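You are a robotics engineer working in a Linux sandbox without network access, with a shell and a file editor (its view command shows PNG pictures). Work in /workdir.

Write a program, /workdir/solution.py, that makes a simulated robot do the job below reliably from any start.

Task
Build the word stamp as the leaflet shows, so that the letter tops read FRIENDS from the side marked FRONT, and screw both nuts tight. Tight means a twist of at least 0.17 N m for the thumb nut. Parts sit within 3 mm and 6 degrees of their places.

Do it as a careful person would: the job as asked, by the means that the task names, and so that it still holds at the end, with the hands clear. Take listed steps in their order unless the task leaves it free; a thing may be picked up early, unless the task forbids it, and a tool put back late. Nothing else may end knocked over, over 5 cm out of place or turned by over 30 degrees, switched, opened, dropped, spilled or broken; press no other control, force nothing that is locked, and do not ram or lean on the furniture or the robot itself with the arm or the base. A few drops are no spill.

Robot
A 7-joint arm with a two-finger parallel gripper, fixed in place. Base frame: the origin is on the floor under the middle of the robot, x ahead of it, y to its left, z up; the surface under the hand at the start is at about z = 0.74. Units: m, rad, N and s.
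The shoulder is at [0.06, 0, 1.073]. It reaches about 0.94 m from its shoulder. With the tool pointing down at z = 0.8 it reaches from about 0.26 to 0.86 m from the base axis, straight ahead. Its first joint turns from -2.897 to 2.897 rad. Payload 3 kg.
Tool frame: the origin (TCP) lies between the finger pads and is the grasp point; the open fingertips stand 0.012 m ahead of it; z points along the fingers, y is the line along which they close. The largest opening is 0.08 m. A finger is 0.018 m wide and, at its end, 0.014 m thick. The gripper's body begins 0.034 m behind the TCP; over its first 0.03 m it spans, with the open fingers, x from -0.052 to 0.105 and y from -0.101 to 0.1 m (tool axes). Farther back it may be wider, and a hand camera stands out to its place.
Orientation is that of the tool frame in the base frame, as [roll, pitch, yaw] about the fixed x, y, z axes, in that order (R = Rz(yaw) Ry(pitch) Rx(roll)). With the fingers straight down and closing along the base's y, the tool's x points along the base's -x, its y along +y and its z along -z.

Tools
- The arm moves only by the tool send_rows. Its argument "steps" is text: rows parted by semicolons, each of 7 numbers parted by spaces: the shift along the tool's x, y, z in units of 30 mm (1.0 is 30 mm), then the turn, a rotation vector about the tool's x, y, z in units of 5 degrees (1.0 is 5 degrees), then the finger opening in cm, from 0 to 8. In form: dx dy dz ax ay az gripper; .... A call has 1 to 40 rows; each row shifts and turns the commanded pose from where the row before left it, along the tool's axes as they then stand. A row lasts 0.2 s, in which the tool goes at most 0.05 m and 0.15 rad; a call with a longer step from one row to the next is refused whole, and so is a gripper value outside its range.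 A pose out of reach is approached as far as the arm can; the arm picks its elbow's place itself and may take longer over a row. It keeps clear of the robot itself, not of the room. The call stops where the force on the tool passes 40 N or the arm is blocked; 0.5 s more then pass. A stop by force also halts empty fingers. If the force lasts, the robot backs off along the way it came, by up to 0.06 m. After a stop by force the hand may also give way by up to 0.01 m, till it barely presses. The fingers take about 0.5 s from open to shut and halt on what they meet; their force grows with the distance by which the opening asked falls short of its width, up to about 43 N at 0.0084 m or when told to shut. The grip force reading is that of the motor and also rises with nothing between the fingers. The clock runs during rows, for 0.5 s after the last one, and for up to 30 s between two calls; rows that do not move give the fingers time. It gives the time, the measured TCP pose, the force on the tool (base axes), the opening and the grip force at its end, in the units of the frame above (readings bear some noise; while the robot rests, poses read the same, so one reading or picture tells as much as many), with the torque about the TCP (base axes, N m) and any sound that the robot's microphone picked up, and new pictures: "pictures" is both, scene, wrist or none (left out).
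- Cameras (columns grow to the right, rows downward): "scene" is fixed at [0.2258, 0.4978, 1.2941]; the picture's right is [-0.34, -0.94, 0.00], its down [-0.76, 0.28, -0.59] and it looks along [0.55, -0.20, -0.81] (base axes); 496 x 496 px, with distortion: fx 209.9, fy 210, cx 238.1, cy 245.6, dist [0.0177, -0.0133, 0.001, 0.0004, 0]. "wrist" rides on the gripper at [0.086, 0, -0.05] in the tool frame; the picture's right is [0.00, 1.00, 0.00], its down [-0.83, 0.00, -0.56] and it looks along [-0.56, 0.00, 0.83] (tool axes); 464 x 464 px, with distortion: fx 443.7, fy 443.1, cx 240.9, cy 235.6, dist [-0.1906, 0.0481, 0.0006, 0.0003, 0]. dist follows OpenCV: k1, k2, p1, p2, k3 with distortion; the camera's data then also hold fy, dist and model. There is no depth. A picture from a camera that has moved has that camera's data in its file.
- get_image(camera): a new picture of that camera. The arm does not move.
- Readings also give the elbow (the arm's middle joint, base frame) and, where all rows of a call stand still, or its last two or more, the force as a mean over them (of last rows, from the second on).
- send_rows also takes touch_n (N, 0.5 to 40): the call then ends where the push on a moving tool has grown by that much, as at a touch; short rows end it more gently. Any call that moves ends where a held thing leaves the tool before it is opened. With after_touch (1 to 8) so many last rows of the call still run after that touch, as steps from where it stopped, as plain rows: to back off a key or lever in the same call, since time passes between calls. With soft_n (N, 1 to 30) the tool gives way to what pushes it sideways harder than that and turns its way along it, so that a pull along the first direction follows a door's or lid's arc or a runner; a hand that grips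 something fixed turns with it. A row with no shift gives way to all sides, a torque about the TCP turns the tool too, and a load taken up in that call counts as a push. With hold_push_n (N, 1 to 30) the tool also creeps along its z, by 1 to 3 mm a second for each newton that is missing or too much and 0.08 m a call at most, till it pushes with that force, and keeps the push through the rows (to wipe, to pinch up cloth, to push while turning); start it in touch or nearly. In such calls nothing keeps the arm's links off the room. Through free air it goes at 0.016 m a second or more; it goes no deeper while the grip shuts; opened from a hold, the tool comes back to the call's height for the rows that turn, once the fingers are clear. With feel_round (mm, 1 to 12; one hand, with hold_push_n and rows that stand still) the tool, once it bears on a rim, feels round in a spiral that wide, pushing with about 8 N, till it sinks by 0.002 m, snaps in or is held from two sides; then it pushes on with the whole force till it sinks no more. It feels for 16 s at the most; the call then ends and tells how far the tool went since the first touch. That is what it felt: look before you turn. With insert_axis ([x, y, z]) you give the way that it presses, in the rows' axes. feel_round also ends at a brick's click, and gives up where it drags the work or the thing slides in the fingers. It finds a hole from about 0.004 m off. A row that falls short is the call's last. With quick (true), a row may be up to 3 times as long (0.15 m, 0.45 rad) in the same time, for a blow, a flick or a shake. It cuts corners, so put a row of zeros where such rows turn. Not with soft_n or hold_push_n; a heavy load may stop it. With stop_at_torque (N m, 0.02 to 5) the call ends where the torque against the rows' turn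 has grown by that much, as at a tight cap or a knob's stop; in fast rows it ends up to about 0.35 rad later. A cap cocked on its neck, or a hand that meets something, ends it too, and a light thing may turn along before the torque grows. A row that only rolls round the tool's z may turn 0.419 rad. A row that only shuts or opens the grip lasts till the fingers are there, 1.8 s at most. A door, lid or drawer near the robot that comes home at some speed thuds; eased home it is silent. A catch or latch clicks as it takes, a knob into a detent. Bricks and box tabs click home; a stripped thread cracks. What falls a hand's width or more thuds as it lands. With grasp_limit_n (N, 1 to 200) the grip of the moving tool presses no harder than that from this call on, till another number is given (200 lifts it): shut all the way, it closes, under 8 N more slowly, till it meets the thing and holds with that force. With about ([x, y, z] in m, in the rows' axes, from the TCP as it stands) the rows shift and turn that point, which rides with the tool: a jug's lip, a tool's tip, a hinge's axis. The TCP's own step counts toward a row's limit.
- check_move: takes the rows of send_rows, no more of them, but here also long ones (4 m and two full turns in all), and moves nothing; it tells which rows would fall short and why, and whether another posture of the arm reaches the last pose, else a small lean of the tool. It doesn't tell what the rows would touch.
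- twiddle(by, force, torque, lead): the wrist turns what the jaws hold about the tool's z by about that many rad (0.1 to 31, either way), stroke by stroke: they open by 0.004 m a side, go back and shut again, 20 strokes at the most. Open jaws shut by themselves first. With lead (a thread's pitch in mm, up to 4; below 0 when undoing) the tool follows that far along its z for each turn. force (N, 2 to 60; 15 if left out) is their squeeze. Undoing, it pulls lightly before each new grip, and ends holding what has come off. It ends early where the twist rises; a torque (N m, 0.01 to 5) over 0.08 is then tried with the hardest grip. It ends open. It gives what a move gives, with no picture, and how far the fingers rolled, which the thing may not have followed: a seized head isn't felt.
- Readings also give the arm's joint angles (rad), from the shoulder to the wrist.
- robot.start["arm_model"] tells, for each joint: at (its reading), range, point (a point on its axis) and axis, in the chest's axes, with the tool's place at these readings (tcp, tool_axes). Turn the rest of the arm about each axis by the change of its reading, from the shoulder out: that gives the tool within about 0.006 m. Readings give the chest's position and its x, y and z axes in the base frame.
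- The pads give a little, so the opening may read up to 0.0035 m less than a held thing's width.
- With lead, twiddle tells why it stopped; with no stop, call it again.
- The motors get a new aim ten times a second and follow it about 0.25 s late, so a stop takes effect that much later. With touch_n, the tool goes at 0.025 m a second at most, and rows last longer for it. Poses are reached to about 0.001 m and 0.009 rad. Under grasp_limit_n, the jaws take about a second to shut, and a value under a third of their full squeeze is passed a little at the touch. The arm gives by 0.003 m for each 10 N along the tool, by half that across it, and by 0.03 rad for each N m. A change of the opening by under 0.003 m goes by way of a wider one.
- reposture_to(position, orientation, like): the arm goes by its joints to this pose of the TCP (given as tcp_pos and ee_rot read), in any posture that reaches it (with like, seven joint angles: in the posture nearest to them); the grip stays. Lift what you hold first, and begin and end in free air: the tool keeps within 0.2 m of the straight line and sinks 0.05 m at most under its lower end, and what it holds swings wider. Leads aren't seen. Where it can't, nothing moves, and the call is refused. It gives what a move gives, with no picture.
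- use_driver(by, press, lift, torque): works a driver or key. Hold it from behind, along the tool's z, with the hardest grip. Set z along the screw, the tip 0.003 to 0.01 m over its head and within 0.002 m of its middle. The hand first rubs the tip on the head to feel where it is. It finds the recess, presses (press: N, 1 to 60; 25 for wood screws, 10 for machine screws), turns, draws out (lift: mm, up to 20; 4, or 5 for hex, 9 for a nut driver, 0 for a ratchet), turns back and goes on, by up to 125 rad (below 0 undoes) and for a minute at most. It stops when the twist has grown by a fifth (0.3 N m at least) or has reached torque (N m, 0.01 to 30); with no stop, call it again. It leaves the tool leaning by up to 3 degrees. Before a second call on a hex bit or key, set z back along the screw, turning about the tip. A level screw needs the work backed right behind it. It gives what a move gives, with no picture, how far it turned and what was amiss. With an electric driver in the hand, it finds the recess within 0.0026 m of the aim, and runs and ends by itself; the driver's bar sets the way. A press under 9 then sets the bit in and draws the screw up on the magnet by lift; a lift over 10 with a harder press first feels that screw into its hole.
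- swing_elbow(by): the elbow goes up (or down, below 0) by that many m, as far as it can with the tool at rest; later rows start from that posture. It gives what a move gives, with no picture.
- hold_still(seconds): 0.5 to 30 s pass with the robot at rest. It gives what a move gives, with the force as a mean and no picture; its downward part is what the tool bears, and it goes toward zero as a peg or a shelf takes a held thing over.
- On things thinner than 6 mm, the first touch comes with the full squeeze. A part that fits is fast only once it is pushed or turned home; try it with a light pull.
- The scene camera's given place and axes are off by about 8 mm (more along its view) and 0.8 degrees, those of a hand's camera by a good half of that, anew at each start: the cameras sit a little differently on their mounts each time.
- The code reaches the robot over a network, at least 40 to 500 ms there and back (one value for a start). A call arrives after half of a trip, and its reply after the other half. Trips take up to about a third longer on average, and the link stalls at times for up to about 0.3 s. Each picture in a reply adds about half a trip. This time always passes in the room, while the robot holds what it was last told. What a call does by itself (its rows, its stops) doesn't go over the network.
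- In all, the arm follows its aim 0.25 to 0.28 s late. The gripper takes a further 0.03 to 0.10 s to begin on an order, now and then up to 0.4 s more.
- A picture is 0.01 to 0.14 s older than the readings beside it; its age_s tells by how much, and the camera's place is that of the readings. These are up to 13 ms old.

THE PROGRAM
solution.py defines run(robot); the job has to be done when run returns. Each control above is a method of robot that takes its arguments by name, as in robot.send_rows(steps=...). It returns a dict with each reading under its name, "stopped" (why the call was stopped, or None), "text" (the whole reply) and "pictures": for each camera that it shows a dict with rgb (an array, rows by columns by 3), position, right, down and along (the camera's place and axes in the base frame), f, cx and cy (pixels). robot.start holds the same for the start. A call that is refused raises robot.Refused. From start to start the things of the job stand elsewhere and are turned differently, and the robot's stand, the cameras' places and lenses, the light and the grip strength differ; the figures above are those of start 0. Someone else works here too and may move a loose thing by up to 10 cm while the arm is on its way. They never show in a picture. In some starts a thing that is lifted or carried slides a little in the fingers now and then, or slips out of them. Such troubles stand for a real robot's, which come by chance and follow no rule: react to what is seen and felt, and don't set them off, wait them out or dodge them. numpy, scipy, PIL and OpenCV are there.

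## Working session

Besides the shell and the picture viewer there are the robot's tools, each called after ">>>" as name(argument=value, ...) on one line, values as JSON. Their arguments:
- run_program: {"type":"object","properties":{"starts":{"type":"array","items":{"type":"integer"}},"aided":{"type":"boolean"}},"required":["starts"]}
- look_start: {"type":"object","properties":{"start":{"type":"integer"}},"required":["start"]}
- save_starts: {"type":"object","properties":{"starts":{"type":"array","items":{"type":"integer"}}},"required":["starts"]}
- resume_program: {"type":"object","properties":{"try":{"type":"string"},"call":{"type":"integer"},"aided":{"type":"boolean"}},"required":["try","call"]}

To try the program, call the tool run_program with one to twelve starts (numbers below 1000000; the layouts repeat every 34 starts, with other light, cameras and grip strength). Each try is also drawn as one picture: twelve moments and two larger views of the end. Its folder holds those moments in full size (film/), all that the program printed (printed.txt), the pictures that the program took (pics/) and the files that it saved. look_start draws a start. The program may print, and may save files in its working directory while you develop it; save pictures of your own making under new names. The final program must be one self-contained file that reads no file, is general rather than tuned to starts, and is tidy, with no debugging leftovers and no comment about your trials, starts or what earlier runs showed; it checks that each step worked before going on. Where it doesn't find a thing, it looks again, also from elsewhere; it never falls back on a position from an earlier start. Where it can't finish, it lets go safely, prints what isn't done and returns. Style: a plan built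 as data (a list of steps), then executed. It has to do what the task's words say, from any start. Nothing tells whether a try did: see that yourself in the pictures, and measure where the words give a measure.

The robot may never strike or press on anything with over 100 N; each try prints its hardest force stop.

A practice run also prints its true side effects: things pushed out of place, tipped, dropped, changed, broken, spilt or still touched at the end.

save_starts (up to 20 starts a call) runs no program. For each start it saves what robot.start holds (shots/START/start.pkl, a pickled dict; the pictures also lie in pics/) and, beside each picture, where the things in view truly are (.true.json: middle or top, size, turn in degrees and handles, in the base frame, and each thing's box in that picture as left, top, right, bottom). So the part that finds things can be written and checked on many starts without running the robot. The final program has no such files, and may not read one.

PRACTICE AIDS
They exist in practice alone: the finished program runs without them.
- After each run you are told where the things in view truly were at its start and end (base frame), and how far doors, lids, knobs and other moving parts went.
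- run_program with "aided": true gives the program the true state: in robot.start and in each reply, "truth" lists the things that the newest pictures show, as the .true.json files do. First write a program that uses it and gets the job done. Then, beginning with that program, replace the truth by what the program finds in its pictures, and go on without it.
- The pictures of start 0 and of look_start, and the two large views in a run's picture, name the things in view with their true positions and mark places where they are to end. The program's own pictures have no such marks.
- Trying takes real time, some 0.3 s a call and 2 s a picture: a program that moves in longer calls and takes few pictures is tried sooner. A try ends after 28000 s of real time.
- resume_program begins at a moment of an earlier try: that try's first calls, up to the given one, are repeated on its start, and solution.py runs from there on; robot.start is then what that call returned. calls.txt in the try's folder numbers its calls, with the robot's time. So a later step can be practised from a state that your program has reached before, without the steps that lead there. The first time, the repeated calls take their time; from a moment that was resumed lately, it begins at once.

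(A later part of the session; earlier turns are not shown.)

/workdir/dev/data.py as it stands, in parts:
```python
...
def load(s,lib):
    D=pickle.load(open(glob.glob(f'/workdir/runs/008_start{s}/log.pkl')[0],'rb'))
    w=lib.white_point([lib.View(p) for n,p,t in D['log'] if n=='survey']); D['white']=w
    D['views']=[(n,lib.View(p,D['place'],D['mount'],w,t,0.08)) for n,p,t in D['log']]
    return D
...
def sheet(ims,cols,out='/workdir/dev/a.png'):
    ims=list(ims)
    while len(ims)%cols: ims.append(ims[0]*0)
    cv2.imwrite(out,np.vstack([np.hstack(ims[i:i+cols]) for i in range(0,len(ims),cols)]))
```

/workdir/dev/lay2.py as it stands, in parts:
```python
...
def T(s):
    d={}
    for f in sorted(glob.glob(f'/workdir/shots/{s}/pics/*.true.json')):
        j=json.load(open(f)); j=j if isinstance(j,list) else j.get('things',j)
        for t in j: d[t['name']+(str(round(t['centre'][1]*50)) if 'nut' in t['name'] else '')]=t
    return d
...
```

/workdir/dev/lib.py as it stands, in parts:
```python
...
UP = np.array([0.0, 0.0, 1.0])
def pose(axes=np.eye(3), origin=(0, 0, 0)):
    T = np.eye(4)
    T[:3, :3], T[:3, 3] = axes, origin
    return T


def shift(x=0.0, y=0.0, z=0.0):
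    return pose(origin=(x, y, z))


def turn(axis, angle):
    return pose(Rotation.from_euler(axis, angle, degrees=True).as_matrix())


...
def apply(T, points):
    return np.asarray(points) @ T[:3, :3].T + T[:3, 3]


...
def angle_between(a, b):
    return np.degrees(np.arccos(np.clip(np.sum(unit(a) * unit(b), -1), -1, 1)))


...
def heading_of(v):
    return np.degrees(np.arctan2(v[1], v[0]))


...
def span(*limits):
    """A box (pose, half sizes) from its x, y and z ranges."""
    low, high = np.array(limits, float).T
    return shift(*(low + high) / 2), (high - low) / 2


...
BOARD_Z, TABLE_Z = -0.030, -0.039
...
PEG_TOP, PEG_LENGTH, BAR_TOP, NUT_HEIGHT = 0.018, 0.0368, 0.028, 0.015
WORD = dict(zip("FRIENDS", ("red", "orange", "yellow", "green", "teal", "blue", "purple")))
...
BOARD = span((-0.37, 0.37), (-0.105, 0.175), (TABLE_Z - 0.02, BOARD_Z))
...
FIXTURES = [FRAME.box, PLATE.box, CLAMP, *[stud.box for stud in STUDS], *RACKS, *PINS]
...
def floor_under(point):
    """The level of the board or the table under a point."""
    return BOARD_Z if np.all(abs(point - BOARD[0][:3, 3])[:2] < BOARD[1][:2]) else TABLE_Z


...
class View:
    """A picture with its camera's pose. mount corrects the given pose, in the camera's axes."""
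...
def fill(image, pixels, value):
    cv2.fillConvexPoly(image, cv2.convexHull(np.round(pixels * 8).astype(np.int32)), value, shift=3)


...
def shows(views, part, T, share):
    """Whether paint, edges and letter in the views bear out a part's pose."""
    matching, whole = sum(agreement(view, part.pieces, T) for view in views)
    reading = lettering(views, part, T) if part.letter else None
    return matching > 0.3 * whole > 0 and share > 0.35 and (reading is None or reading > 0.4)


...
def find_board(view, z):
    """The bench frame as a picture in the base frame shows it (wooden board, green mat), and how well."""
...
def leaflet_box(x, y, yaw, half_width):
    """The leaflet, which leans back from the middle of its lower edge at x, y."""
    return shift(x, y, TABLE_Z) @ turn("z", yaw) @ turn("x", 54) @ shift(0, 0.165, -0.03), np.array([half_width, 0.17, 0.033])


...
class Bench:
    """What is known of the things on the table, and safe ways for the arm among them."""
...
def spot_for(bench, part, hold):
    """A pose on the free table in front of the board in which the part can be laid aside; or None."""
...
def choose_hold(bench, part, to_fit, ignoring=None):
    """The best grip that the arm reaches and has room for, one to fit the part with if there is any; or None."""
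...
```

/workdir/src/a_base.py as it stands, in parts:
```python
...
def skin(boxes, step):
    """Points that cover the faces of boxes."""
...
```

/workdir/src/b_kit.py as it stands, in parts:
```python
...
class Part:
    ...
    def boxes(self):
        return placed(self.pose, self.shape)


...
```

```bash
cd /workdir; cat src/e_arm.py src/f_bench.py src/g_hold.py
```

```text
# ---------------------------------------------------------------- the arm

class Arm:
    """Moves the tool to poses in the bench frame and takes pictures."""

    def __init__(self, robot):
        self.robot, self.state = robot, robot.start
        self.place, self.mount, self.white, self.offset = np.eye(4), np.zeros(6), np.ones(3), np.zeros(3)
        self.opening = min(self.state["finger_gap"], 0.08)
        self.aim = self.measured()
        model = robot.start["arm_model"]
        chest = pose(np.transpose(robot.start["chest axes"]), robot.start["chest position"])
        self.rest, self.limits = np.array(model["at"]), np.array(model["range"])
        self.pivots, self.axes = apply(chest, model["point"]), unit(np.array(model["axis"]) @ chest[:3, :3].T)
        self.rest_tool = chest @ pose(Rotation.from_matrix(np.transpose(model["tool_axes"])).as_matrix(), model["tcp"])

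    def measured(self):
        """The tool's pose in the base frame."""
        return pose(Rotation.from_euler("xyz", self.state["ee_rot"]).as_matrix(), self.state["tcp_pos"] + self.offset)

    @property
    def tool(self):
        return inv(self.place) @ self.measured()

    @property
    def gap(self):
        return self.state["finger_gap"]

    @property
    def joints(self):
        return np.array(self.state["joint angles"])

    def forward(self, joints):
        """Tool poses, joint points and joint axes in the base frame, for rows of joint angles."""
        T, points, axes = np.tile(np.eye(4), (len(joints), 1, 1)), [], []
        for i, (pivot, axis) in enumerate(zip(self.pivots, self.axes)):
            points.append(T[:, :3, :3] @ pivot + T[:, :3, 3])
            axes.append(T[:, :3, :3] @ axis)
            step = np.tile(np.eye(4), (len(joints), 1, 1))
            step[:, :3, :3] = Rotation.from_rotvec(np.outer(joints[:, i] - self.rest[i], axis)).as_matrix()
            step[:, :3, 3] = pivot - step[:, :3, :3] @ pivot
            T = T @ step
        return T @ self.rest_tool, np.stack(points, 1), np.stack(axes, 1)

    def solve(self, poses):
        """Elbow-up joint angles for tool poses, and which of the poses they reach with room to spare."""
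        goal = self.place @ np.asarray(poses)
        q = np.tile([0, 0.5, 0, 1.9, 0, 0.8, 0.0], (len(goal), 1))
        q[:, 0] = np.arctan2(goal[:, 1, 3], goal[:, 0, 3])
        middle = self.limits[6].mean()
        q[:, 6] = (q[:, 0] - np.arctan2(-goal[:, 0, 1], goal[:, 1, 1]) - middle + np.pi) % (2 * np.pi) - np.pi + middle
        low, high = self.limits[:, 0] + 0.1, self.limits[:, 1] - 0.1
        low[3] = 0.68
        for k in range(32):
            T, points, axes = self.forward(q)
            miss = np.hstack([goal[:, :3, 3] - T[:, :3, 3], 0.3 * rotvec(goal @ inv(T))])
            J = np.concatenate([np.cross(axes, T[:, None, :3, 3] - points), 0.3 * axes], 2)
            pull = np.array([0, 0, 1e-3, 0, 3e-4, 0, 0]) * (k < 18)
            normal = J @ J.transpose(0, 2, 1) + np.diag(pull + (2e-3 if k < 18 else 1e-4))
            step = np.linalg.solve(normal, J @ miss[..., None] - (pull * q)[..., None])[..., 0]
            q = np.clip(q + step * np.minimum(1, 0.4 / (abs(step).max(1, keepdims=True) + 1e-9)), low, high)
        return q, (norm(miss, axis=1) < 0.001) & (abs(q[:, 2]) < 0.9)

    def wrist(self, joints):
        """Points around the arm's wrist, in the bench frame."""
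        centre = apply(inv(self.place), self.forward(joints[None])[1][0, 4])
        return centre + 0.085 * unit(np.array([d for d in product((-1, 0, 1), repeat=3) if any(d)], float))

    def send(self, rows, **options):
        self.state = self.robot.send_rows(steps=";".join(rows), **options)
        return self.state["stopped"]

    def row(self, move=np.zeros(3), spin=np.zeros(3)):
        return " ".join(f"{v:.5f}" for v in (*move / 0.03, *np.degrees(spin) / 5, self.opening * 100))

    def move(self, goal, step=0.03, **options):
        """Goes straight to a pose, by at most step a row. Tells why it stopped short, if it did."""
        goal = self.place @ goal
        way, spin = goal[:3, 3] - self.aim[:3, 3], rotvec(inv(self.aim) @ goal)
        count = int(np.clip(np.ceil(max(norm(way) / step, norm(spin) / 0.1)), 1, 40))
        rows = [self.row((self.aim @ twist([0, 0, 0, *spin * k / count]))[:3, :3].T @ way / count, spin / count)
                for k in range(count)]
        stopped = self.send(rows, **options)
        self.aim = self.measured() if stopped else goal
        return stopped

    def settle(self, goal, tolerance=0.0004):
        """Goes to a pose and trims away what the readings show to be left."""
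        stopped = self.move(goal, 0.01)
        for _ in range(5):
            miss = goal @ inv(self.tool)
            way, spin = goal[:3, 3] - self.tool[:3, 3], rotvec(miss)
            if stopped or (norm(way[:2]) < tolerance and abs(way[2]) < 0.001 and norm(spin) < 0.005):
                break
            aim = inv(self.place) @ self.aim
            stopped = self.move(pose(twist([0, 0, 0, *0.7 * spin])[:3, :3] @ aim[:3, :3], aim[:3, 3] + 0.7 * way))
        return stopped

    def nudge(self, way, step=0.01, **options):
        """Shifts the commanded pose."""
        return self.move(shift(*way) @ inv(self.place) @ self.aim, step, **options)

    def grip(self, opening, **options):
        self.opening = float(np.clip(opening, 0, 0.08))
        self.send([self.row()] * 3, **options)

    def swing(self, goal, joints):
        """Goes to a pose by the joints."""
        goal = self.place @ goal
        self.state = self.robot.reposture_to(position=(goal[:3, 3] - self.offset).tolist(), like=joints.tolist(),
                                             orientation=Rotation.from_matrix(goal[:3, :3]).as_euler("xyz").tolist())
        self.aim = self.measured() if self.state["stopped"] else goal
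        return self.state["stopped"]

    def look(self):
        """Takes a picture at rest, and brings the tool's readings in line with the camera's place."""
        self.send([self.row()], pictures="wrist")
        picture = self.state["pictures"]["wrist"]
        change = (View(picture).given @ inv(CAMERA) - self.measured())[:3, 3]
        self.offset, self.aim = self.offset + change, shift(*change) @ self.aim
        return View(picture, self.place, self.mount, self.white, self.measured(), self.gap)

    def feel(self, reach):
        """Presses down lightly and feels round till the held thing sinks into its place."""
        self.send([self.row()] * 10, hold_push_n=8, feel_round=reach * 1000)
        self.aim = self.measured()

    def screw(self, angle, torque):
        """Turns a nut clockwise by an angle (rad). Tells whether its twist rose to the torque."""
        self.state = self.robot.twiddle(by=angle, lead=THREAD_PITCH * 1000, torque=torque)
        self.aim, self.opening = self.measured(), 0.034
        return "rose to the torque" in (self.state["stopped"] or "")


# ---------------------------------------------------------------- getting about and looking

SURVEY = [(0.28, -0.15), (0.28, 0.08), (-0.04, 0.08), (-0.36, 0.08), (-0.36, -0.15), (-0.04, -0.15)]


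@lru_cache
def hand_points(gap):
    return np.vstack([HAND_BODY, HAND_NECK, skin(fingers(gap), 0.003)])


class Bench:
    """What is known of the things on the table, and safe ways for the arm among them."""

    def __init__(self, robot):
        self.robot, self.arm = robot, Arm(robot)
        parts = [*map(make_peg, WORD), make_bar(), make_nut("left nut", -STUD_X), make_nut("right nut", STUD_X)]
        self.parts = {part.name: part for part in parts}
        self.leaflet, self.spares, self.cloths = leaflet_box(0, 0.18, 0, 0.27), [], np.full(MAP.shape[:2], -1.0)
        self.held = self.hold = self.grasp = None
        self.surveys = 0

    def part_boxes(self, *but):
        return [box for part in self.parts.values() if part.pose is not None and part not in but for box in part.boxes()]

    def obstacles(self, *but):
        return [*FIXTURES, *WALLS, self.leaflet, *self.spares, *self.part_boxes(*but)]

    def blockers(self, part):
        """What may hide a part from the camera."""
        return [FRAME.box, *[stud.box for stud in STUDS], *self.spares, *self.part_boxes(part)]

    def moving_points(self):
        points = hand_points(round(self.arm.gap, 2))
        return points if self.held is None else np.vstack([points, skin(placed(self.grasp, self.held.shape), 0.005)])

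    def headroom(self, tools, joints):
        """For each tool pose, how far the hand and its load keep from all that may lie on the table."""
        points, boxes = self.moving_points(), self.obstacles() + [CLUTTER]
        return (distance(np.vstack([apply(T, points), self.arm.wrist(q)]), boxes) for T, q in zip(tools, joints))

    def path_is_clear(self, start, end):
        path = np.linspace(start, end, int(abs(end - start).max() / 0.06) + 3)
        rooms = list(self.headroom(inv(self.arm.place) @ self.arm.forward(path)[0], path))
        return min(rooms) >= min(0.02, 0.8 * rooms[0], 0.8 * rooms[-1])

    def raised(self, tool):
        """A tool pose, lifted till the hand and its load are well over what lies on the table."""
        return shift(z=max(0.045 - apply(tool, self.moving_points())[:, 2].min(), 0)) @ tool

    def check_load(self):
        if self.held is not None and self.arm.gap < self.hold.width - 0.006:
            name, self.held = self.held.name, None
            raise Trouble(f"the {name} slipped out of the fingers")

    def rise(self):
        goal = self.raised(self.arm.tool)
        if goal[2, 3] > self.arm.tool[2, 3] + 0.003:
            self.arm.move(goal, 0.015)
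        self.check_load()

    def travel(self, goal):
        """Brings the hand through free air to a pose, going higher where the direct way is too tight."""
        self.rise()
        arm, here = self.arm, self.arm.tool
        routes = [[shift(z=height - T[2, 3]) @ T for T in (here, goal) if height - T[2, 3] > 0.01]
                  for height in (-1.0, 0.12, 0.17, 0.23)]
        for route in routes + [route[:1] + [hand_pose((0, -0.1, 0.25), 90)] + route[1:] for route in routes]:
            joints, reached = arm.solve(route + [goal])
            stops, joints = [T for T, ok in zip(route + [goal], reached) if ok], joints[reached]
            if reached[-1] and all(self.path_is_clear(a, b) for a, b in zip([arm.joints, *joints], joints)):
                break
        else:
            raise Trouble("there is no clear way for the arm")
        for T, q in zip(stops, joints):
            try:
                stopped = arm.swing(T, q)
            except self.robot.Refused:
                stopped = arm.move(T) or norm(arm.tool[:3, 3] - T[:3, 3]) > 0.01
            self.check_load()
            if stopped:
                raise Trouble("the arm stopped on its way")

    def creep(self, goal, step=0.005):
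        """Goes straight to a pose where nothing should be in the way, ready to stop at a touch."""
        stopped = self.arm.move(goal, step, touch_n=4)
        self.check_load()
        if stopped or norm(self.arm.tool[:3, 3] - goal[:3, 3]) > 0.005:
            raise Trouble("something was in the hand's way")

    def descend_to(self, tool):
        above = self.raised(tool)
        self.travel(above)
        if above[2, 3] > tool[2, 3]:
            self.creep(tool)

    def look_at(self, target, far, heading, lean, unlike=()):
        """Takes a picture of a point from as near to the wished side and slant as the arm can, and from
        another direction than the views in unlike."""
        def eye_pose(option):
            return hand_pose(target, *option) @ pose(CAMERA[:3, :3]) @ shift(z=-far)

        def cost(option):
            alike = sum(max(45 - angle_between(-eye_pose(option)[:3, 2], view.eye - target), 0) for view in unlike)
            return abs(option[0] - heading) / 4 + abs(option[1] - lean) + 3 * alike

        if self.held is None and self.arm.opening < 0.08:
            self.rise()
            self.arm.grip(0.08)
        options = sorted(product(heading + np.arange(-180, 180, 15), range(-30, 51, 10)), key=cost)
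        tools = np.array([eye_pose(option) @ inv(CAMERA) for option in options])
        joints, reached = self.arm.solve(tools)
        for T, room in zip(tools[reached], self.headroom(tools[reached], joints[reached])):
            if room > 0.022:
                self.travel(T)
                return self.arm.look()
        raise Trouble("there is no place to look from")

    def survey(self):
        """Pictures of the whole table, each time from another side."""
        heading, lean = [(90, 20), (150, 20), (30, 20), (90, 40), (270, 30)][self.surveys % 5]
        self.surveys += 1
        return [self.look_at((x, y, TABLE_Z), 0.42, heading, lean) for x, y in SURVEY]

    def examine(self, part, rough, looks=3):
        """Looks at a place from several sides. Sets the part's pose, and tells whether it is there."""
        target, views, part.pose = apply(rough, part.middle), [], None
        for side in (-45, 45, 135, -135)[:looks]:
            views.append(self.look_at(target, 0.3 if part.long else 0.2, 90 + side + 20 * (self.surveys % 3 - 1), 10, views))
            for some in ([views[-2:]] if len(views) == 2 else [views, *combinations(views, 2)] * (len(views) > 2)):
                T = recognise(some, part, rough, self.blockers(part))
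                if T is not None and distance(apply(T, [part.middle]), self.part_boxes(part)) > 0.002:
                    part.pose = T
                    return True
        return False

    def find(self, parts, views=None):
        """Finds the parts, and any other loose one that is no longer where it was seen."""
        for attempt in range(4):
            views = views if views and attempt == 0 else self.survey()
            for part in self.parts.values():
                if part.pose is not None and not part.fitted:
                    if all(agreement(view, part.pieces, part.pose)[0] <= 0 for view in views):
                        part.pose = None
            for part in sorted(self.parts.values(), key=lambda p: p.letter == "I"):
                taken = [span((-0.2, 0.2), (self.leaflet[0][1, 3] - 0.11, 1), (0, 1)), *[CLAMP] * part.long]
                taken += [box for other in self.parts.values() if other.pose is not None
                          and other.pieces[0].paint in ("brass", "yellow") for box in swollen(other.boxes(), 0.006)]
                if part.pose is None and part is not self.held:
                    any(self.examine(part, rough, 2 + (attempt > 0)) for rough in sightings(part, views, taken)[:2 + attempt])
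            if all(part.pose is not None for part in parts):
                return
        raise Trouble("can't find the " + " and the ".join(part.name for part in parts if part.pose is None))

    def relocate(self, view, reach):
        """Follows the board, which may slide on the table, with the bench frame."""
        load = [] if self.held is None else placed(self.arm.tool @ self.grasp, self.held.shape)
        T, share = fit_board(view, reach, swollen(self.part_boxes() + load, 0.001))
        if share > 0.45:
            self.arm.place = self.arm.place @ shift(*T[:2, 3]) @ turn("z", heading_of(T[:, 0]))
            view.locate(self.arm.place, self.arm.mount)
        return share > 0.45


# ---------------------------------------------------------------- choosing a hold

STANDOFF = 0.045
LEANINGS = np.array([hand_pose((0, 0, 0), 0, lean) @ shift(aside, 0, -back) for lean, back, aside in product(
    range(-180, 180, 5), (0.003, 0.006, 0.009, 0.012), (-0.008, -0.004, 0, 0.004, 0.008))])


@dataclass
class Hold:
    """A grip: the tool's pose in the part's frame, the width held and the opening to come with. rest is how
    the part is to be laid aside, its z from the table; None if it is fitted from this grip."""
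    cost: float
    tool: np.ndarray
    width: float
    opening: float
    rest: np.ndarray = None


def lowest_of_hand(tools, opening):
    points = np.vstack([HAND_BODY + [0, 0, 0.002], skin(fingers(opening), 1.0)])
    return (tools[:, 2, :3] @ points[ConvexHull(points).vertices].T).min(1) + tools[:, 2, 3]


def carrying_holds(part):
    """The grips with which a part can be taken up as it lies and laid aside, better upright than not."""
    floor = apply(part.pose, part.corners)[:, 2].min()
    for site in part.sites:
        closing = site.frame[:3, 1]
        slant = abs(angle_between(part.pose[:3, :3] @ closing, UP) - 90)
        if slant > 25:
            continue
        face = np.array(list(product(np.linspace(-0.8, 0.8, 5) * site.face[0], [0], np.linspace(-0.8, 0.8, 5) * site.face[1], [1])))
        met = inv(LEANINGS) @ face.T
        cover = np.mean((abs(met[:, 0]) < 0.0085) & (abs(met[:, 2]) < 0.011), 1)
        tools, opening = site.frame @ LEANINGS, site.width + 0.014
        lean = angle_between((part.pose @ tools)[:, :3, 2], -UP)
        fine = (cover > 0.3) & (lean < 62) & (lowest_of_hand(part.pose @ tools, opening) > floor + 0.0015)
        costs = 4 + site.cost + 4 * (1 - cover) + lean / 60 + slant / 8 + 30 * abs(inv(LEANINGS)[:, 0, 3])
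        for up in [UP] if part.long else [sign * site.frame[:3, k] for k in (0, 2) for sign in (-1, 1)]:
            rest = raising(up)
            rest = shift(z=-apply(rest, part.corners)[:, 2].min()) @ rest
            drop = np.maximum(0.003 - lowest_of_hand(rest @ tools, opening), 0)
            upright = up[2] > 0.9
            steep = angle_between((rest @ tools)[:, :3, 2], -UP)
            for k in np.flatnonzero(fine & (steep < 62) & (drop <= (0 if upright else 0.006))):
                cost = costs[k] + 6 * (1 - up[2]) + steep[k] / 120 + 300 * drop[k]
                yield Hold(cost, tools[k], site.width, opening, shift(z=drop[k]) @ rest)


def clearance(bench, part, hold, T, boxes):
    """The room that the hand has to come in and grip a part at T, and how deep it dips into cloth."""
    tool, tips = T @ hold.tool, skin(fingers(hold.opening) + fingers(hold.width)[::3], 0.003)
    room = min(distance(apply(tool, tips), boxes + [TABLE, BOARD]),
               distance(apply(tool, HAND_BODY), boxes + [TABLE, BOARD] + placed(T, part.shape)) - 0.002,
               distance(apply(tool, HAND_NECK), boxes + [TABLE, BOARD]) - 0.01)
    points = hand_points(round(hold.opening, 4))
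    for back in (0.012, 0.026, STANDOFF):
        if room > 0:
            room = min(room, distance(apply(tool @ shift(z=-back), points), boxes))
    points = apply(tool, points)
    cells = np.clip(np.round((points[:, 1::-1] - MAP[0, 0, 1::-1]) / CELL).astype(int), 0, np.array(MAP.shape[:2]) - 1)
    return room, max((bench.cloths[cells[:, 0], cells[:, 1]] - points[:, 2]).max() + 0.003, 0)


def seat_for(part, hold):
    """The part's final pose; the bar and the nuts, which fit several ways round, are turned to suit the hand."""
    facing = heading_of(-hold.tool[:, 0])
    return part.seat @ turn("z", 0 if part.letter else 180 - facing if part.long else 90 - facing)


def spot_for(bench, part, hold):
    """A pose on the free table in front of the board in which the part can be laid aside; or None."""
    base = inv(bench.arm.place)[:2, 3]
    others = [*bench.part_boxes(part), (BOARD[0] @ shift(y=0.02), BOARD[1])]
    spots = sorted(product(np.arange(-0.48, 0.4, 0.04), (-0.17, -0.21, -0.25)), key=lambda p: abs(norm(p - base) - 0.57))
    facing = heading_of(np.cross((hold.rest @ hold.tool)[:3, 1], UP))
    outline = skin(part.shape, 0.01)
    poses = [shift(x, y, TABLE_Z) @ turn("z", heading - facing) @ hold.rest for x, y in spots for heading in range(0, 360, 30)]
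    poses = [T for T in poses if apply(T, outline)[:, 1].min() > -0.33 and distance(apply(T, outline), others) >= 0.05][:180]
    if not poses:
        return None
    joints, reached = bench.arm.solve(np.array(poses) @ hold.tool)
    strain = abs(joints[:, 4]) / 2 + abs(joints[:, 5] - 0.9) + abs(joints[:, 6] + 0.8) / 4 + np.arange(len(poses)) / 150
    boxes = bench.obstacles(part) + [BOARD]
    for k in np.argsort(strain):
        if reached[k] and distance(apply(poses[k] @ hold.tool, hand_points(round(hold.opening, 4))), boxes) > 0.015:
            if bench.arm.solve([shift(z=0.09) @ poses[k] @ hold.tool])[1][0]:
                return poses[k]
    return None


def choose_hold(bench, part, to_fit, ignoring=None):
    """The best grip that the arm reaches and has room for, one to fit the part with if there is any; or None."""
    holds = list(carrying_holds(part))
    if to_fit and angle_between(part.pose[:3, 2], UP) < 15:
        holds += [Hold(cost, tool, part.sites[0].width, part.sites[0].width + 0.014) for tool, cost in part.fitting]
    holds += [replace(hold, cost=hold.cost + 0.6, opening=hold.width + 0.007) for hold in holds]
    holds.sort(key=lambda hold: hold.cost)
    boxes, best = bench.obstacles(part, ignoring), Hold(np.inf, None, 0, 0)
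    for first in range(0, len(holds), 150):
        batch = holds[first:first + 150]
        if batch[0].cost >= best.cost:
            break
        joints, reached = bench.arm.solve([part.pose @ hold.tool for hold in batch])
        for hold, q in compress(zip(batch, joints), reached):
            if hold.cost >= best.cost:
                break
            room, dip = clearance(bench, part, hold, part.pose, boxes)
            cost = hold.cost + 500 * max(0.004 - room, 0) + min(800 * dip, 12 + 100 * dip) + 3 * max(0.25 - abs(q[5]), 0)
            if room < 0.0012 or cost >= best.cost:
                continue
            before = part.pose @ hold.tool @ shift(z=-STANDOFF)
            stops = [before, shift(z=0.06) @ before, shift(z=0.09) @ part.pose @ hold.tool]
            if hold.rest is None:
                stops.append(seat_for(part, hold) @ hold.tool)
            if bench.arm.solve(stops)[1].all():
                best = replace(hold, cost=cost)
    return None if best.tool is None else best
```

```bash
cd /workdir; ls dev runs; cat dev/mk.sh; cat dev/exp1.py; cat dev/data.py dev/lay2.py dev/t_rec.py
```

```text
dev:
a.png
b.png
base.py
col.pkl
col.py
collect.py
data.py
exp1.py
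geo.py
geo2.py
lay.py
lay2.py
lib.py
m1.py
m2.py
mk.sh
mont.py
ov.py
rect.py
t1.py
t_board.py
t_cal.py
t_cam.py
t_geo3.py
t_hand.py
t_rec.py
t_sur.py
top.py
wall.py
x0.npy

runs:
002_start1
004_start0
005_start14
006_start0
007_start10
007_start8
008_start10
008_start38
008_start45
008_start49
008_start51
008_start52
008_start56
008_start8
009_start0
009_start21
009_start24
009_start29
009_start33
cd /workdir; cat src/*.py > dev/lib.py


import pickle
def run(robot):
    b=Bench(robot); arm=b.arm; truth={}; log=[]
    out=open('log.txt','w')
    def say(*a): print(*a,file=out,flush=True)
    def note(tr):
        for t in tr or []:
            truth[t['name']+(str(round(t['centre'][1]*50)) if 'nut' in t['name'] else '')]=t
    note(robot.start.get('truth'))
    gi=robot.get_image
    def look():
        r=gi(camera='wrist'); note(r.get('truth')); look.last=r.get('truth')
        return View(r['pictures']['wrist'],arm.place,arm.mount,arm.tool,arm.gap)
    arm.look=look
    def snap(tag):
        v=look(); log.append((tag,v.picture,arm.place@v.tool,arm.gap,look.last))
        pickle.dump(dict(log=log,truth=truth,place=arm.place,mount=arm.mount),open('log.pkl','wb'))
    def st(tag):
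        s=arm.state; say(tag,'t',s['time_s'],'p',(arm.tool[:3,3]*1e3).round(1),'F',s['wrist_force'],'M',s['moment'],'gap',s['finger_gap'],'ff',s['finger_force'],'stop',s['stopped'])
    arm.grip(0.08)
    find_frame(b)
    for x,y,h in ((0.28,0.0,90),(-0.04,0.08,90),(-0.36,0.08,90),(-0.36,-0.15,90)):
        b.look_at((x,y,TABLE_Z),0.42,h,20)
    b.surroundings=b.surroundings[:1]
    fr=truth['letter frame']; off=apply(inv(arm.place),fr['centre'])*[1,1,0]; say('off',off)
    yaw0=heading_of(arm.place[:,0])
    def where(t): return apply(inv(arm.place),t['centre'])-off, t['yaw']-yaw0
    def pick(p,hs,w,tag):
        for h in hs:
            T=hand_pose(p,h)
            if arm.solve([T])[1][0]: break
        else: say('unreachable',tag); return None
        b.travel(shift(z=0.09)@T); arm.grip(w+0.016); arm.move(shift(z=0.045)@T); snap(tag+' pre')
        arm.move(shift(z=0.02)@T); arm.move(T,0.005,touch_n=4); st('down'); arm.settle(T); st('settled')
        arm.grip(0); st('grip'); snap(tag+' grip'); arm.nudge((0,0,0.1),0.02); snap(tag+' lifted'); st('lifted')
        return h
    nuts=[t for k,t in truth.items() if 'nut' in k]
    for k,c in enumerate('red orange yellow green teal blue purple'.split()):
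        t=truth[c+' letter peg']
        if t['tilt']: continue
        p,y=where(t); p=apply(shift(*p)@turn('z',y),(0.003,0,0.0185-0.003))
        h=pick(p,(y,y+180),0.024,c)
        if h is None: continue
        T=hand_pose(((k-3)*SOCKET_PITCH+0.003,0,0.015),h-y)
        b.travel(shift(z=0.07)@T); arm.settle(shift(z=0.024)@T); st('hover'); snap(c+' hover')
        arm.nudge((0,0,-0.027),0.003,touch_n=4); st('insert')
        if arm.tool[2,3]>0.02:
            snap(c+' miss')
            arm.send([arm.row()]*10,hold_push_n=8,feel_round=4); arm.aim=arm.measured(); st('feel'); say(arm.state['text'][-420:])
        snap(c+' in')
        arm.grip(0.036); arm.nudge((0,0,0.07),0.02); snap(c+' after')
    p,y=where(truth['handle bar']); B=shift(*p)@turn('z',y)
    for s in (0,180):
        h=pick(apply(B@turn('z',s),(0.028,0,0.009)),(y+s,),0.02,'bar')
        if h is not None: break
    T=hand_pose((0.028,0,0.018+0.025),0)
    b.travel(shift(z=0.08)@T); arm.settle(shift(z=0.031)@T); st('hover'); snap('bar hover')
    arm.nudge((0,0,-0.034),0.003,touch_n=5); st('insert')
    if arm.tool[2,3]>0.05:
        snap('bar miss')
        arm.send([arm.row()]*10,hold_push_n=8,feel_round=4); arm.aim=arm.measured(); st('feel'); say(arm.state['text'][-420:])
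    snap('bar in'); arm.grip(0.04); arm.nudge((0,0,0.07),0.02); snap('bar after')
    for t,x in zip(nuts,(STUD_X,-STUD_X)):
        p,y=where(t); h=pick(p+[0,0,0.0075],(0,180),0.022,'nut')
        if h is None: continue
        T=hand_pose((x,0,STUD_TOP+0.015),0 if x>0 else 180)
        b.travel(shift(z=0.05)@T); arm.settle(shift(z=0.004)@T); st('hover'); snap('nut hover')
        arm.nudge((0,0,-0.012),0.002,touch_n=3); st('insert'); snap('nut on')
        for i in range(7):
            arm.state=robot.twiddle(by=25,lead=1.0,torque=0.25); arm.aim=arm.measured(); st('twiddle'); say(arm.state['text'][-500:])
            arm.opening=arm.gap; snap('nut tw')
            if arm.state['stopped']: break
        arm.grip(0.04); arm.nudge((0,0,0.07),0.02); snap('nut after')
import sys,pickle,time,glob; sys.path.insert(0,'/workdir/dev')
import numpy as np, cv2
np.set_printoptions(suppress=True,linewidth=200)
def load(s,lib):
    D=pickle.load(open(glob.glob(f'/workdir/runs/008_start{s}/log.pkl')[0],'rb'))
    w=lib.white_point([lib.View(p) for n,p,t in D['log'] if n=='survey']); D['white']=w
    D['views']=[(n,lib.View(p,D['place'],D['mount'],w,t,0.08)) for n,p,t in D['log']]
    return D
STARTS=(8,10,38,45,49,51,52,56)
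def draw(lib,v,pieces,T,half=0.035,size=230,text='',centre=None):
    c=v.project(lib.apply(T,pieces[0].box[0][:3,3]) if centre is None else centre); r=half*v.scale(T[:3,3]); k=size/2/r
    M=np.array([[k,0,size/2-k*c[0]],[0,k,size/2-k*c[1]]])
    im=cv2.warpAffine(np.clip(v.rgb[...,::-1],0,255).astype(np.uint8),M,(size,size),flags=cv2.INTER_CUBIC)
    for piece,pts,px,ac,rim in lib.visible_edges(v,pieces,T,[]):
        for p in px: cv2.circle(im,tuple((M@[*p,1]).round().astype(int).tolist()),1,(255,255,0),-1)
    cv2.putText(im,text,(2,12),0,0.4,(0,255,255),1)
    return im
def sheet(ims,cols,out='/workdir/dev/a.png'):
    ims=list(ims)
    while len(ims)%cols: ims.append(ims[0]*0)
    cv2.imwrite(out,np.vstack([np.hstack(ims[i:i+cols]) for i in range(0,len(ims),cols)]))
import json,glob,numpy as np
def T(s):
    d={}
    for f in sorted(glob.glob(f'/workdir/shots/{s}/pics/*.true.json')):
        j=json.load(open(f)); j=j if isinstance(j,list) else j.get('things',j)
        for t in j: d[t['name']+(str(round(t['centre'][1]*50)) if 'nut' in t['name'] else '')]=t
    return d
if __name__=='__main__':
  print(T(0)['red letter peg'])
  for s in range(34):
    d=T(s); out=[]
    for k,t in d.items():
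        c=np.array(t['centre']); r=np.hypot(*c[:2])
        if k.startswith('handle'):
            a=(t['yaw']-np.degrees(np.arctan2(c[1],c[0]))+90)%180-90
            u=np.array([np.cos(np.radians(t['yaw'])),np.sin(np.radians(t['yaw']))])
            out.append(f"bar r{r:.2f} a{a:.0f} near{min(np.hypot(*(c[:2]+k*0.095*u)) for k in(-1,1)):.2f} t{t['tilt']}")
        elif ('peg' in k or 'nut' in k) and r>0.82: out.append(f"{k.split()[0]} r{r:.2f} t{t['tilt']}")
    print(s,' | '.join(out))
import sys,time; sys.path.insert(0,'/workdir/dev')
import lib,data
from lib import *
L={v:k for k,v in WORD.items()}; ims=[]
for s in data.STARTS:
    D=data.load(s,lib); P=inv(D['place']); y0=heading_of(D['place'][:,0])
    survey=[v for n,v in D['views'] if n=='survey']
    off=apply(P,D['truth']['letter frame']['centre'])-[0,0,0.0155]
    for k,t in D['truth'].items():
        c=k.split()[0]
        part=make_peg(L[c]) if c in L and 'peg' in k else make_bar() if c=='handle' else make_nut('n') if c=='thumb' else None
        if part is None: continue
        p=apply(P,t['centre'])-off; t0=time.time()
        si=sightings(part,survey,[swollen([FRAME.box],0.006)[0],span((-.27,.27),(.2,.6),(0,1))])
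        e=[norm((apply(T,part.middle)-p)[:2])*1e3 for T in si]; i=int(np.argmin(e)) if e else -1
        msg=f'{s} {c} t{t["tilt"]} rank {i}/{len(e)} e{e[i] if e else -1:.0f}'
        vs=[v for n,v in D['views'] if n==k]
        if c=='thumb':
            vs=sorted([v for n,v in D['views'] if v.inside(v.project(p),40) and v.clear[tuple(v.project(p).astype(int)[::-1])]],key=lambda v:norm(v.eye-p))
            vs=[vs[0],next(v for v in vs[1:] if angle_between(v.eye-p,vs[0].eye-p)>15)]
        if len(vs)==2 and e:
            T=recognise(vs,part,si[i],[]); ok=T is not None; T=recognise.last[1]
            cen=apply(T,(0,0,-0.0184) if part.letter else (0,0,0.016) if c=='handle' else (0,0,-0.0075))
            msg+=f' ok{int(ok)} err{((cen-p)*1e3).round(1)} tilt{angle_between(T[:3,2],np.array([0,0,1])):.0f} dyaw{wrap(heading_of(T[:,0])+y0-t["yaw"]):.0f} {np.round([x or 0 for x in shows.last],2)} {time.time()-t0:.1f}s'
            if not ok or c=='thumb' and s in(8,10,38,45,52) or (s,c) in ((56,'orange'),(38,'purple')): ims+=[data.draw(lib,v,part.pieces,T,0.12 if c=='handle' else 0.03,text=f'{s} {c}') for v in vs]
        if len(vs)==2 and (not ok or abs(cen-p).max()>0.0012 or abs(t['tilt']-angle_between(T[:3,2],np.array([0,0,1])))>2.5) or i!=0 and c!='thumb' or i>2: print(msg)
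data.sheet(ims[:32],8)
```

View /workdir/start0/pics/000_scene.png

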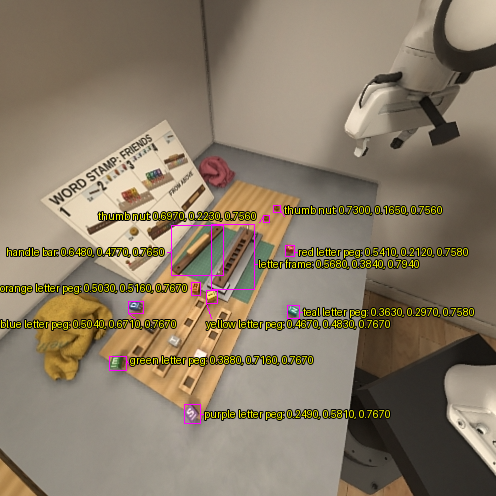

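```bash
cd /workdir; ls shots | tr '\n' ' '; ls shots/5 shots/5/pics; python3 - <<'E'
import sys; sys.path.insert(0,'dev')
from lay2 import T
for s in (2,5):
    for k,t in T(s).items(): print(s,k,{a:b for a,b in t.items() if a not in('name','box')})
E
cat dev/t_board.py; cat dev/collect.py
```

```text
0 1 10 11 12 13 14 15 16 17 18 19 2 20 21 22 23 24 25 26 27 28 29 3 30 31 32 33 4 5 6 7 8 9 shots/5:
pics
start.pkl

shots/5/pics:
000_scene.json
000_scene.png
000_scene.true.json
000_wrist.json
000_wrist.png
000_wrist.true.json
2 red letter peg {'centre': [0.741, 0.032, 0.767], 'size': [0.018, 0.024, 0.037], 'yaw': -10.0, 'tilt': 0, 'foot_top_z': [0.749, 0.786]}
2 orange letter peg {'centre': [0.704, 0.131, 0.767], 'size': [0.018, 0.024, 0.037], 'yaw': 77.0, 'tilt': 0, 'foot_top_z': [0.749, 0.786]}
2 yellow letter peg {'centre': [0.769, 0.091, 0.767], 'size': [0.018, 0.024, 0.037], 'yaw': 38.0, 'tilt': 0, 'foot_top_z': [0.749, 0.786]}
2 green letter peg {'centre': [0.432, 0.155, 0.758], 'size': [0.018, 0.024, 0.037], 'yaw': 140.0, 'tilt': 0, 'foot_top_z': [0.74, 0.777]}
2 teal letter peg {'centre': [0.692, 0.085, 0.767], 'size': [0.018, 0.024, 0.037], 'yaw': 161.0, 'tilt': 0, 'foot_top_z': [0.749, 0.786]}
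2 blue letter peg {'centre': [0.46, -0.181, 0.749], 'size': [0.018, 0.024, 0.037], 'yaw': 22.0, 'tilt': 90, 'foot_top_z': [0.74, 0.757]}
2 purple letter peg {'centre': [0.785, 0.161, 0.767], 'size': [0.018, 0.024, 0.037], 'yaw': -102.0, 'tilt': 0, 'foot_top_z': [0.749, 0.786]}
2 handle bar {'centre': [0.671, -0.432, 0.765], 'size': [0.216, 0.028, 0.032], 'yaw': 66.0, 'tilt': 0, 'foot_top_z': [0.749, 0.781]}
2 thumb nut-14 {'centre': [0.583, -0.28, 0.756], 'size': [0.022, 0.022, 0.015], 'yaw': 90.0, 'tilt': 0, 'foot_top_z': [0.749, 0.764]}
2 thumb nut-18 {'centre': [0.583, -0.35, 0.756], 'size': [0.022, 0.022, 0.015], 'yaw': 90.0, 'tilt': 0, 'foot_top_z': [0.749, 0.764]}
2 letter frame {'centre': [0.623, -0.08, 0.794], 'size': [0.216, 0.036, 0.059], 'yaw': -90.0, 'tilt': 0, 'foot_top_z': [0.765, 0.824]}
5 red letter peg {'centre': [0.589, 0.269, 0.767], 'size': [0.018, 0.024, 0.037], 'yaw': 133.0, 'tilt': 0, 'foot_top_z': [0.749, 0.786]}
5 orange letter peg {'centre': [0.361, 0.46, 0.767], 'size': [0.018, 0.024, 0.037], 'yaw': 52.0, 'tilt': 0, 'foot_top_z': [0.749, 0.786]}
5 yellow letter peg {'centre': [0.571, 0.501, 0.767], 'size': [0.018, 0.024, 0.037], 'yaw': -180.0, 'tilt': 0, 'foot_top_z': [0.749, 0.786]}
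5 green letter peg {'centre': [0.629, 0.504, 0.767], 'size': [0.018, 0.024, 0.037], 'yaw': -167.0, 'tilt': 0, 'foot_top_z': [0.749, 0.786]}
5 teal letter peg {'centre': [0.369, 0.388, 0.749], 'size': [0.018, 0.024, 0.037], 'yaw': -142.0, 'tilt': 90, 'foot_top_z': [0.74, 0.757]}
5 blue letter peg {'centre': [0.812, 0.288, 0.767], 'size': [0.018, 0.024, 0.037], 'yaw': -122.0, 'tilt': 0, 'foot_top_z': [0.749, 0.786]}
5 purple letter peg {'centre': [0.357, 0.537, 0.758], 'size': [0.018, 0.024, 0.037], 'yaw': -174.0, 'tilt': 0, 'foot_top_z': [0.74, 0.777]}
5 handle bar {'centre': [0.909, 0.193, 0.765], 'size': [0.216, 0.028, 0.032], 'yaw': 145.0, 'tilt': 0, 'foot_top_z': [0.749, 0.781]}
5 thumb nut5 {'centre': [0.787, 0.108, 0.756], 'size': [0.022, 0.022, 0.015], 'yaw': 135.0, 'tilt': 0, 'foot_top_z': [0.749, 0.764]}
5 thumb nut3 {'centre': [0.837, 0.059, 0.756], 'size': [0.022, 0.022, 0.015], 'yaw': 135.0, 'tilt': 0, 'foot_top_z': [0.749, 0.764]}
import sys,pickle,json,time; sys.path.insert(0,'dev')
from lib import *
def true_frame(s):
    T=json.load(open(f'shots/{s}/pics/000_scene.true.json'))['things']+json.load(open(f'shots/{s}/pics/000_wrist.true.json'))['things']
    D={t['name']:t for t in T}
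    if 'letter frame' in D: return np.array(D['letter frame']['centre']),D['letter frame']['yaw']
    if 'pink letter peg' in D: y=D['pink letter peg']['yaw']; return np.array(D['pink letter peg']['centre'])-turn('z',y)[:3,:3]@[-0.2735,-0.05,0],y
    return None,None
if __name__=='__main__':
  for s in range(34):
    d=pickle.load(open(f'shots/{s}/start.pkl','rb')); t=time.time()
    P,sc=find_board(View(d['pictures']['scene']),0.749); o,y=true_frame(s)
    print(s,round(sc,3),P[:2,3].round(3),round(heading_of(P[:,0])),None if o is None else (((P[:2,3]-o[:2])*1e3).round(),y),round(time.time()-t,1),end=' | ' if s%2==0 else '\n')
  import json
  L=[g['pictures']['wrist'] for g in pickle.load(open('runs/006_start0/log.pkl','rb'))]
  P=shift(0.58,0.37,0.779)@turn('z',-42); t=time.time()
  P,m,sh=fit_frame([View(L[0])],P,np.zeros(6),44); print(P[:3,3],heading_of(P[:,0]),m,sh,time.time()-t)
  P,m,sh=fit_frame([View(L[i]) for i in (0,1,3,4,2)],P,m,24); print(P[:3,3],heading_of(P[:,0]),m*[1e3,1e3,1e3,57,57,57],sh,time.time()-t)
import pickle
def run(robot):
    b=Bench(robot); arm=b.arm; truth={}; log=[]
    def note(tr):
        for t in tr or []:
            truth[t['name']+(str(round(t['centre'][1]*50)) if 'nut' in t['name'] else '')]=t
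    note(robot.start.get('truth'))
    gi=robot.get_image
    def look():
        r=gi(camera='wrist'); note(r.get('truth'))
        return View(r['pictures']['wrist'],arm.place,arm.mount,arm.tool,arm.gap)
    arm.look=look
    arm.grip(0.08)
    views=find_frame(b); log+=[('cal',v.picture,arm.place@v.tool) for v in views]
    for x,y,h in ((0.28,-0.15,90),(0.28,0.08,90),(-0.04,0.08,90),(-0.36,0.08,90),(-0.36,-0.15,90),(-0.04,-0.15,90)):
        v=b.look_at((x,y,TABLE_Z),0.42,h,20); log.append(('survey',v.picture,arm.place@v.tool))
    b.surroundings=b.surroundings[:1]
    rng=np.random.default_rng(int(robot.start['tcp_pos'][0]*1e4))
    for name,t in list(truth.items()):
        n=name.split()[0]
        if n in ('orange','yellow','handle','thumb') or (t.get('tilt') and 'peg' in name) or (n in 'red green teal blue purple'.split() and rng.random()<0.35):
            p=apply(inv(arm.place),t['centre']); h=rng.uniform(0,180)
            for far,hh,l in ((0.3 if n=='handle' else 0.2,h,20),(0.25 if n=='handle' else 0.17,h+rng.choice([-90,90]),0))[:1 if n=='thumb' else 2]:
                try: v=b.look_at(p,far,hh,l); log.append((name,v.picture,arm.place@v.tool))
                except Trouble as e: print(name,e)
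    pickle.dump(dict(log=log,truth=truth,place=arm.place,mount=arm.mount),open('log.pkl','wb'))
```

```bash
cd /workdir; sed -i 's/return matching > 0.3 \* whole > 0 and share > 0.35 and/return matching > 0.3 * whole > 0 and share > 0.48 and/' src/d_find.py; sh dev/mk.sh
cat > dev/sim.py <<'E'
import sys,pickle,time; sys.path.insert(0,'/workdir/dev')
import lib
from lib import *
from lay2 import T as truth
np.set_printoptions(suppress=True,linewidth=200,precision=3)
L={v:k for k,v in WORD.items()}
class Mock:
    class Refused(Exception): pass
    def __init__(s,n): s.start=pickle.load(open(f'/workdir/shots/{n}/start.pkl','rb'))
def setup(n):
    r=Mock(n); b=Bench(r); D=truth(n)
    P,sc=find_board(View(r.start['pictures']['scene']),0.749)
    if 'letter frame' in D: P=shift(*D['letter frame']['centre'][:2],0.7786)@turn('z',D['letter frame']['yaw'])
    elif 'pink letter peg' in D:
        y=D['pink letter peg']['yaw']; P=shift(*D['pink letter peg']['centre'][:2],0.7786)@turn('z',y)@shift(0.2735,0.05)
    b.arm.place=P; y0=heading_of(P[:,0]); nuts=['left nut','right nut']
    b.leaflet=leaflet_box(0,0.2,0,0.22)
    for k,t in D.items():
        c=k.split()[0]; p=apply(inv(P),t['centre']); R=turn('z',t.get('yaw',0)-y0)
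        if c in L and 'peg' in k:
            part=b.parts['peg '+L[c]]; h=t['foot_top_z'][1]-t['foot_top_z'][0]
            rest=np.eye(4) if t['tilt']<10 else turn('x',180) if t['tilt']>170 else turn('y',t['tilt']) if h<0.02 else turn('x',t['tilt'])
            part.pose=shift(*p)@R@rest@shift(z=PEG_LENGTH/2)
        elif c=='handle': part=b.parts['handle bar']; part.pose=shift(*p)@R@shift(z=-0.016)
        elif c=='thumb' and nuts: part=b.parts[nuts.pop(0)]; part.pose=shift(*p)@shift(z=0.0075)
        elif 'peg' in k: b.spares.append(span((p[0]-.009,p[0]+.009),(p[1]-.012,p[1]+.012),(BOARD_Z,0.007))); continue
        else: continue
        part.pose=shift(z=floor_under(p)-apply(part.pose,part.corners)[:,2].min())@part.pose
    return b
E
cat > dev/t_plan.py <<'E'
from sim import *
for n in map(int,sys.argv[1:]):
    b=setup(n); out=[]; t00=time.time()
    for part in b.parts.values():
        if part.pose is None: out.append(part.name+' unseen'); continue
        t0=time.time(); h=choose_hold(b,part,True); r=norm(apply(b.arm.place@part.pose,part.middle)[:2]); tilt=angle_between(part.pose[:3,2],UP)
        if h is None: out.append(f'{part.name} r{r:.2f} t{tilt:.0f} NONE {time.time()-t0:.0f}s')
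        elif h.rest is not None:
            s=spot_for(b,part,h); W=part.pose@h.tool
            out.append(f'{part.name} r{r:.2f} t{tilt:.0f} carry c{h.cost:.1f} w{h.width*1e3:.0f} lean{angle_between(W[:3,2],-UP):.0f} rest{angle_between(h.rest[:3,2],UP):.0f} spot{None if s is None else s[:2,3]} {time.time()-t0:.0f}s')
        elif h.cost>2.5: out.append(f'{part.name} r{r:.2f} fit c{h.cost:.1f}')
        part.pose=part.seat; part.fitted=True
    print(n,f'{time.time()-t00:.0f}s',' | '.join(out),flush=True)
E
cd dev; (OMP_NUM_THREADS=1 python3 t_plan.py $(seq 0 16) > /tmp/p1.txt 2>&1 &) ; OMP_NUM_THREADS=1 timeout 550 python3 t_plan.py $(seq 17 33) > /tmp/p2.txt 2>&1; sleep 5; cat /tmp/p1.txt /tmp/p2.txt
```

```text
0 12s peg I r0.67 t0 carry c5.8 w17 lean0 rest0 spot[-0.4  -0.17] 4s | peg D r0.84 t0 carry c5.5 w17 lean5 rest0 spot[-0.4  -0.17] 1s
1 18s peg R r0.88 t0 NONE 5s | peg I r0.62 t0 carry c5.7 w24 lean30 rest0 spot[ 0.2  -0.17] 6s
2 11s peg D r0.50 t90 carry c11.7 w24 lean5 rest90 spot[ 0.32 -0.21] 2s | peg S r0.80 t0 carry c5.5 w17 lean5 rest0 spot[ 0.32 -0.21] 2s
3 10s peg I r0.71 t0 carry c5.5 w17 lean5 rest0 spot[-0.32 -0.17] 2s | peg E r0.89 t0 carry c5.7 w17 lean30 rest0 spot[-0.32 -0.17] 1s
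4 7s peg F r0.53 t180 carry c16.2 w17 lean30 rest90 spot[ 0.2  -0.25] 1s | peg S r0.68 t0 carry c5.5 w17 lean5 rest0 spot[ 0.2  -0.25] 3s | left nut unseen | right nut unseen
5 24s peg N r0.53 t90 carry c11.5 w24 lean0 rest90 spot[ 0.04 -0.21] 1s | peg D r0.86 t0 NONE 15s | handle bar r0.93 t0 carry c5.7 w20 lean35 rest0 spot[ 0.04 -0.21] 2s
6 38s peg I r0.62 t0 NONE 32s | peg S r0.82 t0 carry c4.1 w24 lean5 rest0 spot[ 0.24 -0.21] 1s
7 10s peg I r0.38 t0 carry c4.9 w24 lean15 rest0 spot[ 0.16 -0.17] 4s
8 9s peg I r0.70 t180 carry c17.6 w24 lean0 rest180 spot[ 0.2  -0.25] 1s | peg S r0.60 t90 carry c8.7 w24 lean50 rest0 spot[ 0.2  -0.25] 1s
9 11s peg R r0.73 t0 carry c5.5 w17 lean5 rest0 spot[-0.4  -0.17] 3s | peg I r0.74 t0 carry c5.5 w17 lean5 rest0 spot[-0.4  -0.17] 2s | peg E r0.86 t0 carry c4.4 w24 lean10 rest0 spot[-0.4  -0.17] 1s
10 45s peg I r0.60 t90 carry c12.5 w37 lean0 rest90 spot[ 0.04 -0.25] 3s | peg D r0.88 t0 carry c5.6 w17 lean10 rest0 spot[ 0.04 -0.25] 1s | handle bar r0.88 t0 carry c11.6 w20 lean10 rest0 spot[ 0.04 -0.25] 35s | right nut r0.88 t0 carry c4.8 w22 lean10 rest0 spot[ 0.04 -0.25] 3s
11 9s peg E r0.52 t73 carry c5.6 w17 lean13 rest0 spot[ 0.04 -0.21] 1s | handle bar r0.88 t0 carry c4.4 w20 lean15 rest0 spot[ 0.12 -0.25] 2s
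12 12s peg R r0.45 t90 carry c11.8 w24 lean5 rest90 spot[ 0.32 -0.21] 2s | peg D r0.58 t0 carry c5.5 w17 lean5 rest0 spot[ 0.32 -0.21] 3s
17 6s peg I r0.56 t90 carry c10.8 w17 lean0 rest90 spot[ 0.24 -0.25] 1s | peg E r0.75 t90 carry c10.8 w17 lean0 rest90 spot[ 0.24 -0.25] 2s | left nut unseen | right nut unseen
18 6s peg S r0.84 t83 carry c10.9 w17 lean7 rest90 spot[ 0.2  -0.25] 1s | handle bar r0.87 t0 carry c4.4 w20 lean15 rest0 spot[ 0.2  -0.25] 2s | left nut unseen | right nut unseen
19 11s peg D r0.79 t0 carry c5.5 w17 lean5 rest0 spot[ 0.2  -0.25] 4s
20 9s peg F r0.78 t0 carry c5.5 w17 lean5 rest0 spot[-0.   -0.17] 2s
21 7s 
22 18s peg F r0.62 t0 carry c6.2 w17 lean5 rest0 spot[ 0.2  -0.21] 8s | peg R r0.49 t180 carry c16.4 w17 lean30 rest90 spot[-0.48 -0.21] 1s | peg N r0.62 t0 carry c5.5 w17 lean5 rest0 spot[-0.4  -0.17] 2s | peg D r0.86 t0 carry c4.4 w24 lean10 rest0 spot[-0.4  -0.17] 1s
23 10s peg R r0.71 t0 carry c5.8 w17 lean0 rest0 spot[ 0.12 -0.17] 4s
24 9s peg F r0.60 t0 carry c5.2 w24 lean0 rest0 spot[ 0.32 -0.21] 2s
25 7s 
26 7s 
27 9s peg R r0.69 t90 carry c11.5 w24 lean0 rest90 spot[-0.48 -0.17] 2s | peg I r0.85 t0 carry c4.4 w24 lean10 rest0 spot[-0.48 -0.17] 1s
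28 8s peg R unseen | peg I unseen | peg E r0.86 t0 carry c4.4 w24 lean10 rest0 spot[-0.4  -0.17] 1s | right nut r0.90 t0 carry c5.5 w22 lean15 rest0 spot[ 0.04 -0.25] 3s
29 6s 
30 9s peg F r0.80 fit c3.1 | peg I r0.86 t0 carry c4.4 w24 lean10 rest0 spot[-0.32 -0.17] 1s | handle bar r0.91 t0 carry c4.5 w20 lean10 rest0 spot[-0.44 -0.21] 2s
31 9s peg N r0.77 t0 carry c5.5 w17 lean5 rest0 spot[ 0.2  -0.25] 3s
32 8s peg I r0.90 t0 carry c5.7 w17 lean30 rest0 spot[-0.2  -0.17] 1s | handle bar r0.88 t0 carry c4.4 w20 lean15 rest0 spot[ 0.12 -0.21] 2s
33 62s peg R r0.70 t0 carry c4.4 w24 lean10 rest0 spot[ 0.28 -0.21] 2s | peg I r0.61 t0 carry c7.4 w24 lean0 rest0 spot[ 0.28 -0.21] 21s | peg N r0.68 t0 carry c8.8 w17 lean5 rest0 spot[ 0.28 -0.21] 33s
```

```bash
cd /workdir/dev; sed -n 14,20p /tmp/p1.txt; cat > t_top.py <<'E'
from sim import *
import data
COL=dict(red=(0,0,255),orange=(0,140,255),yellow=(0,230,230),green=(0,200,0),teal=(200,200,0),blue=(255,0,0),purple=(200,0,200),brown=(40,60,110),brass=(30,160,200))
def top(b,text,extra=()):
    k=600; im=np.full((420,660,3),235,np.uint8)
    def px(p): return np.c_[330+p[:,0]*k,190-p[:,1]*k]
    def box(bx,c): fill(im,px(skin([bx],1.0)),c)
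    box(BOARD,(170,200,220))
    for bx in FIXTURES[::-1]: box(bx,(140,140,140))
    for bx in b.spares: box(bx,(60,60,60))
    for p in b.parts.values():
        if p.pose is not None:
            for bx in p.boxes(): box(bx,COL[p.pieces[0].paint])
            a=px(apply(p.pose,[(0,0,0),(0,-0.02,0)])).astype(int); cv2.line(im,tuple(a[0].tolist()),tuple(a[1].tolist()),(0,0,0),1)
    base=px(inv(b.arm.place)[None,:3,3])[0].astype(int); cv2.circle(im,tuple(base.tolist()),int(0.85*k),(0,0,0),1)
    cv2.putText(im,text,(3,15),0,0.5,(0,0,0),1)
    return im
if __name__=='__main__': data.sheet([top(setup(int(n)),n) for n in sys.argv[1:]],2)
E
python3 t_top.py 1 5 6 33 10 32
```

```text
13 8s handle bar r0.87 t0 carry c4.4 w20 lean15 rest0 spot[-0.48 -0.17] 2s
```

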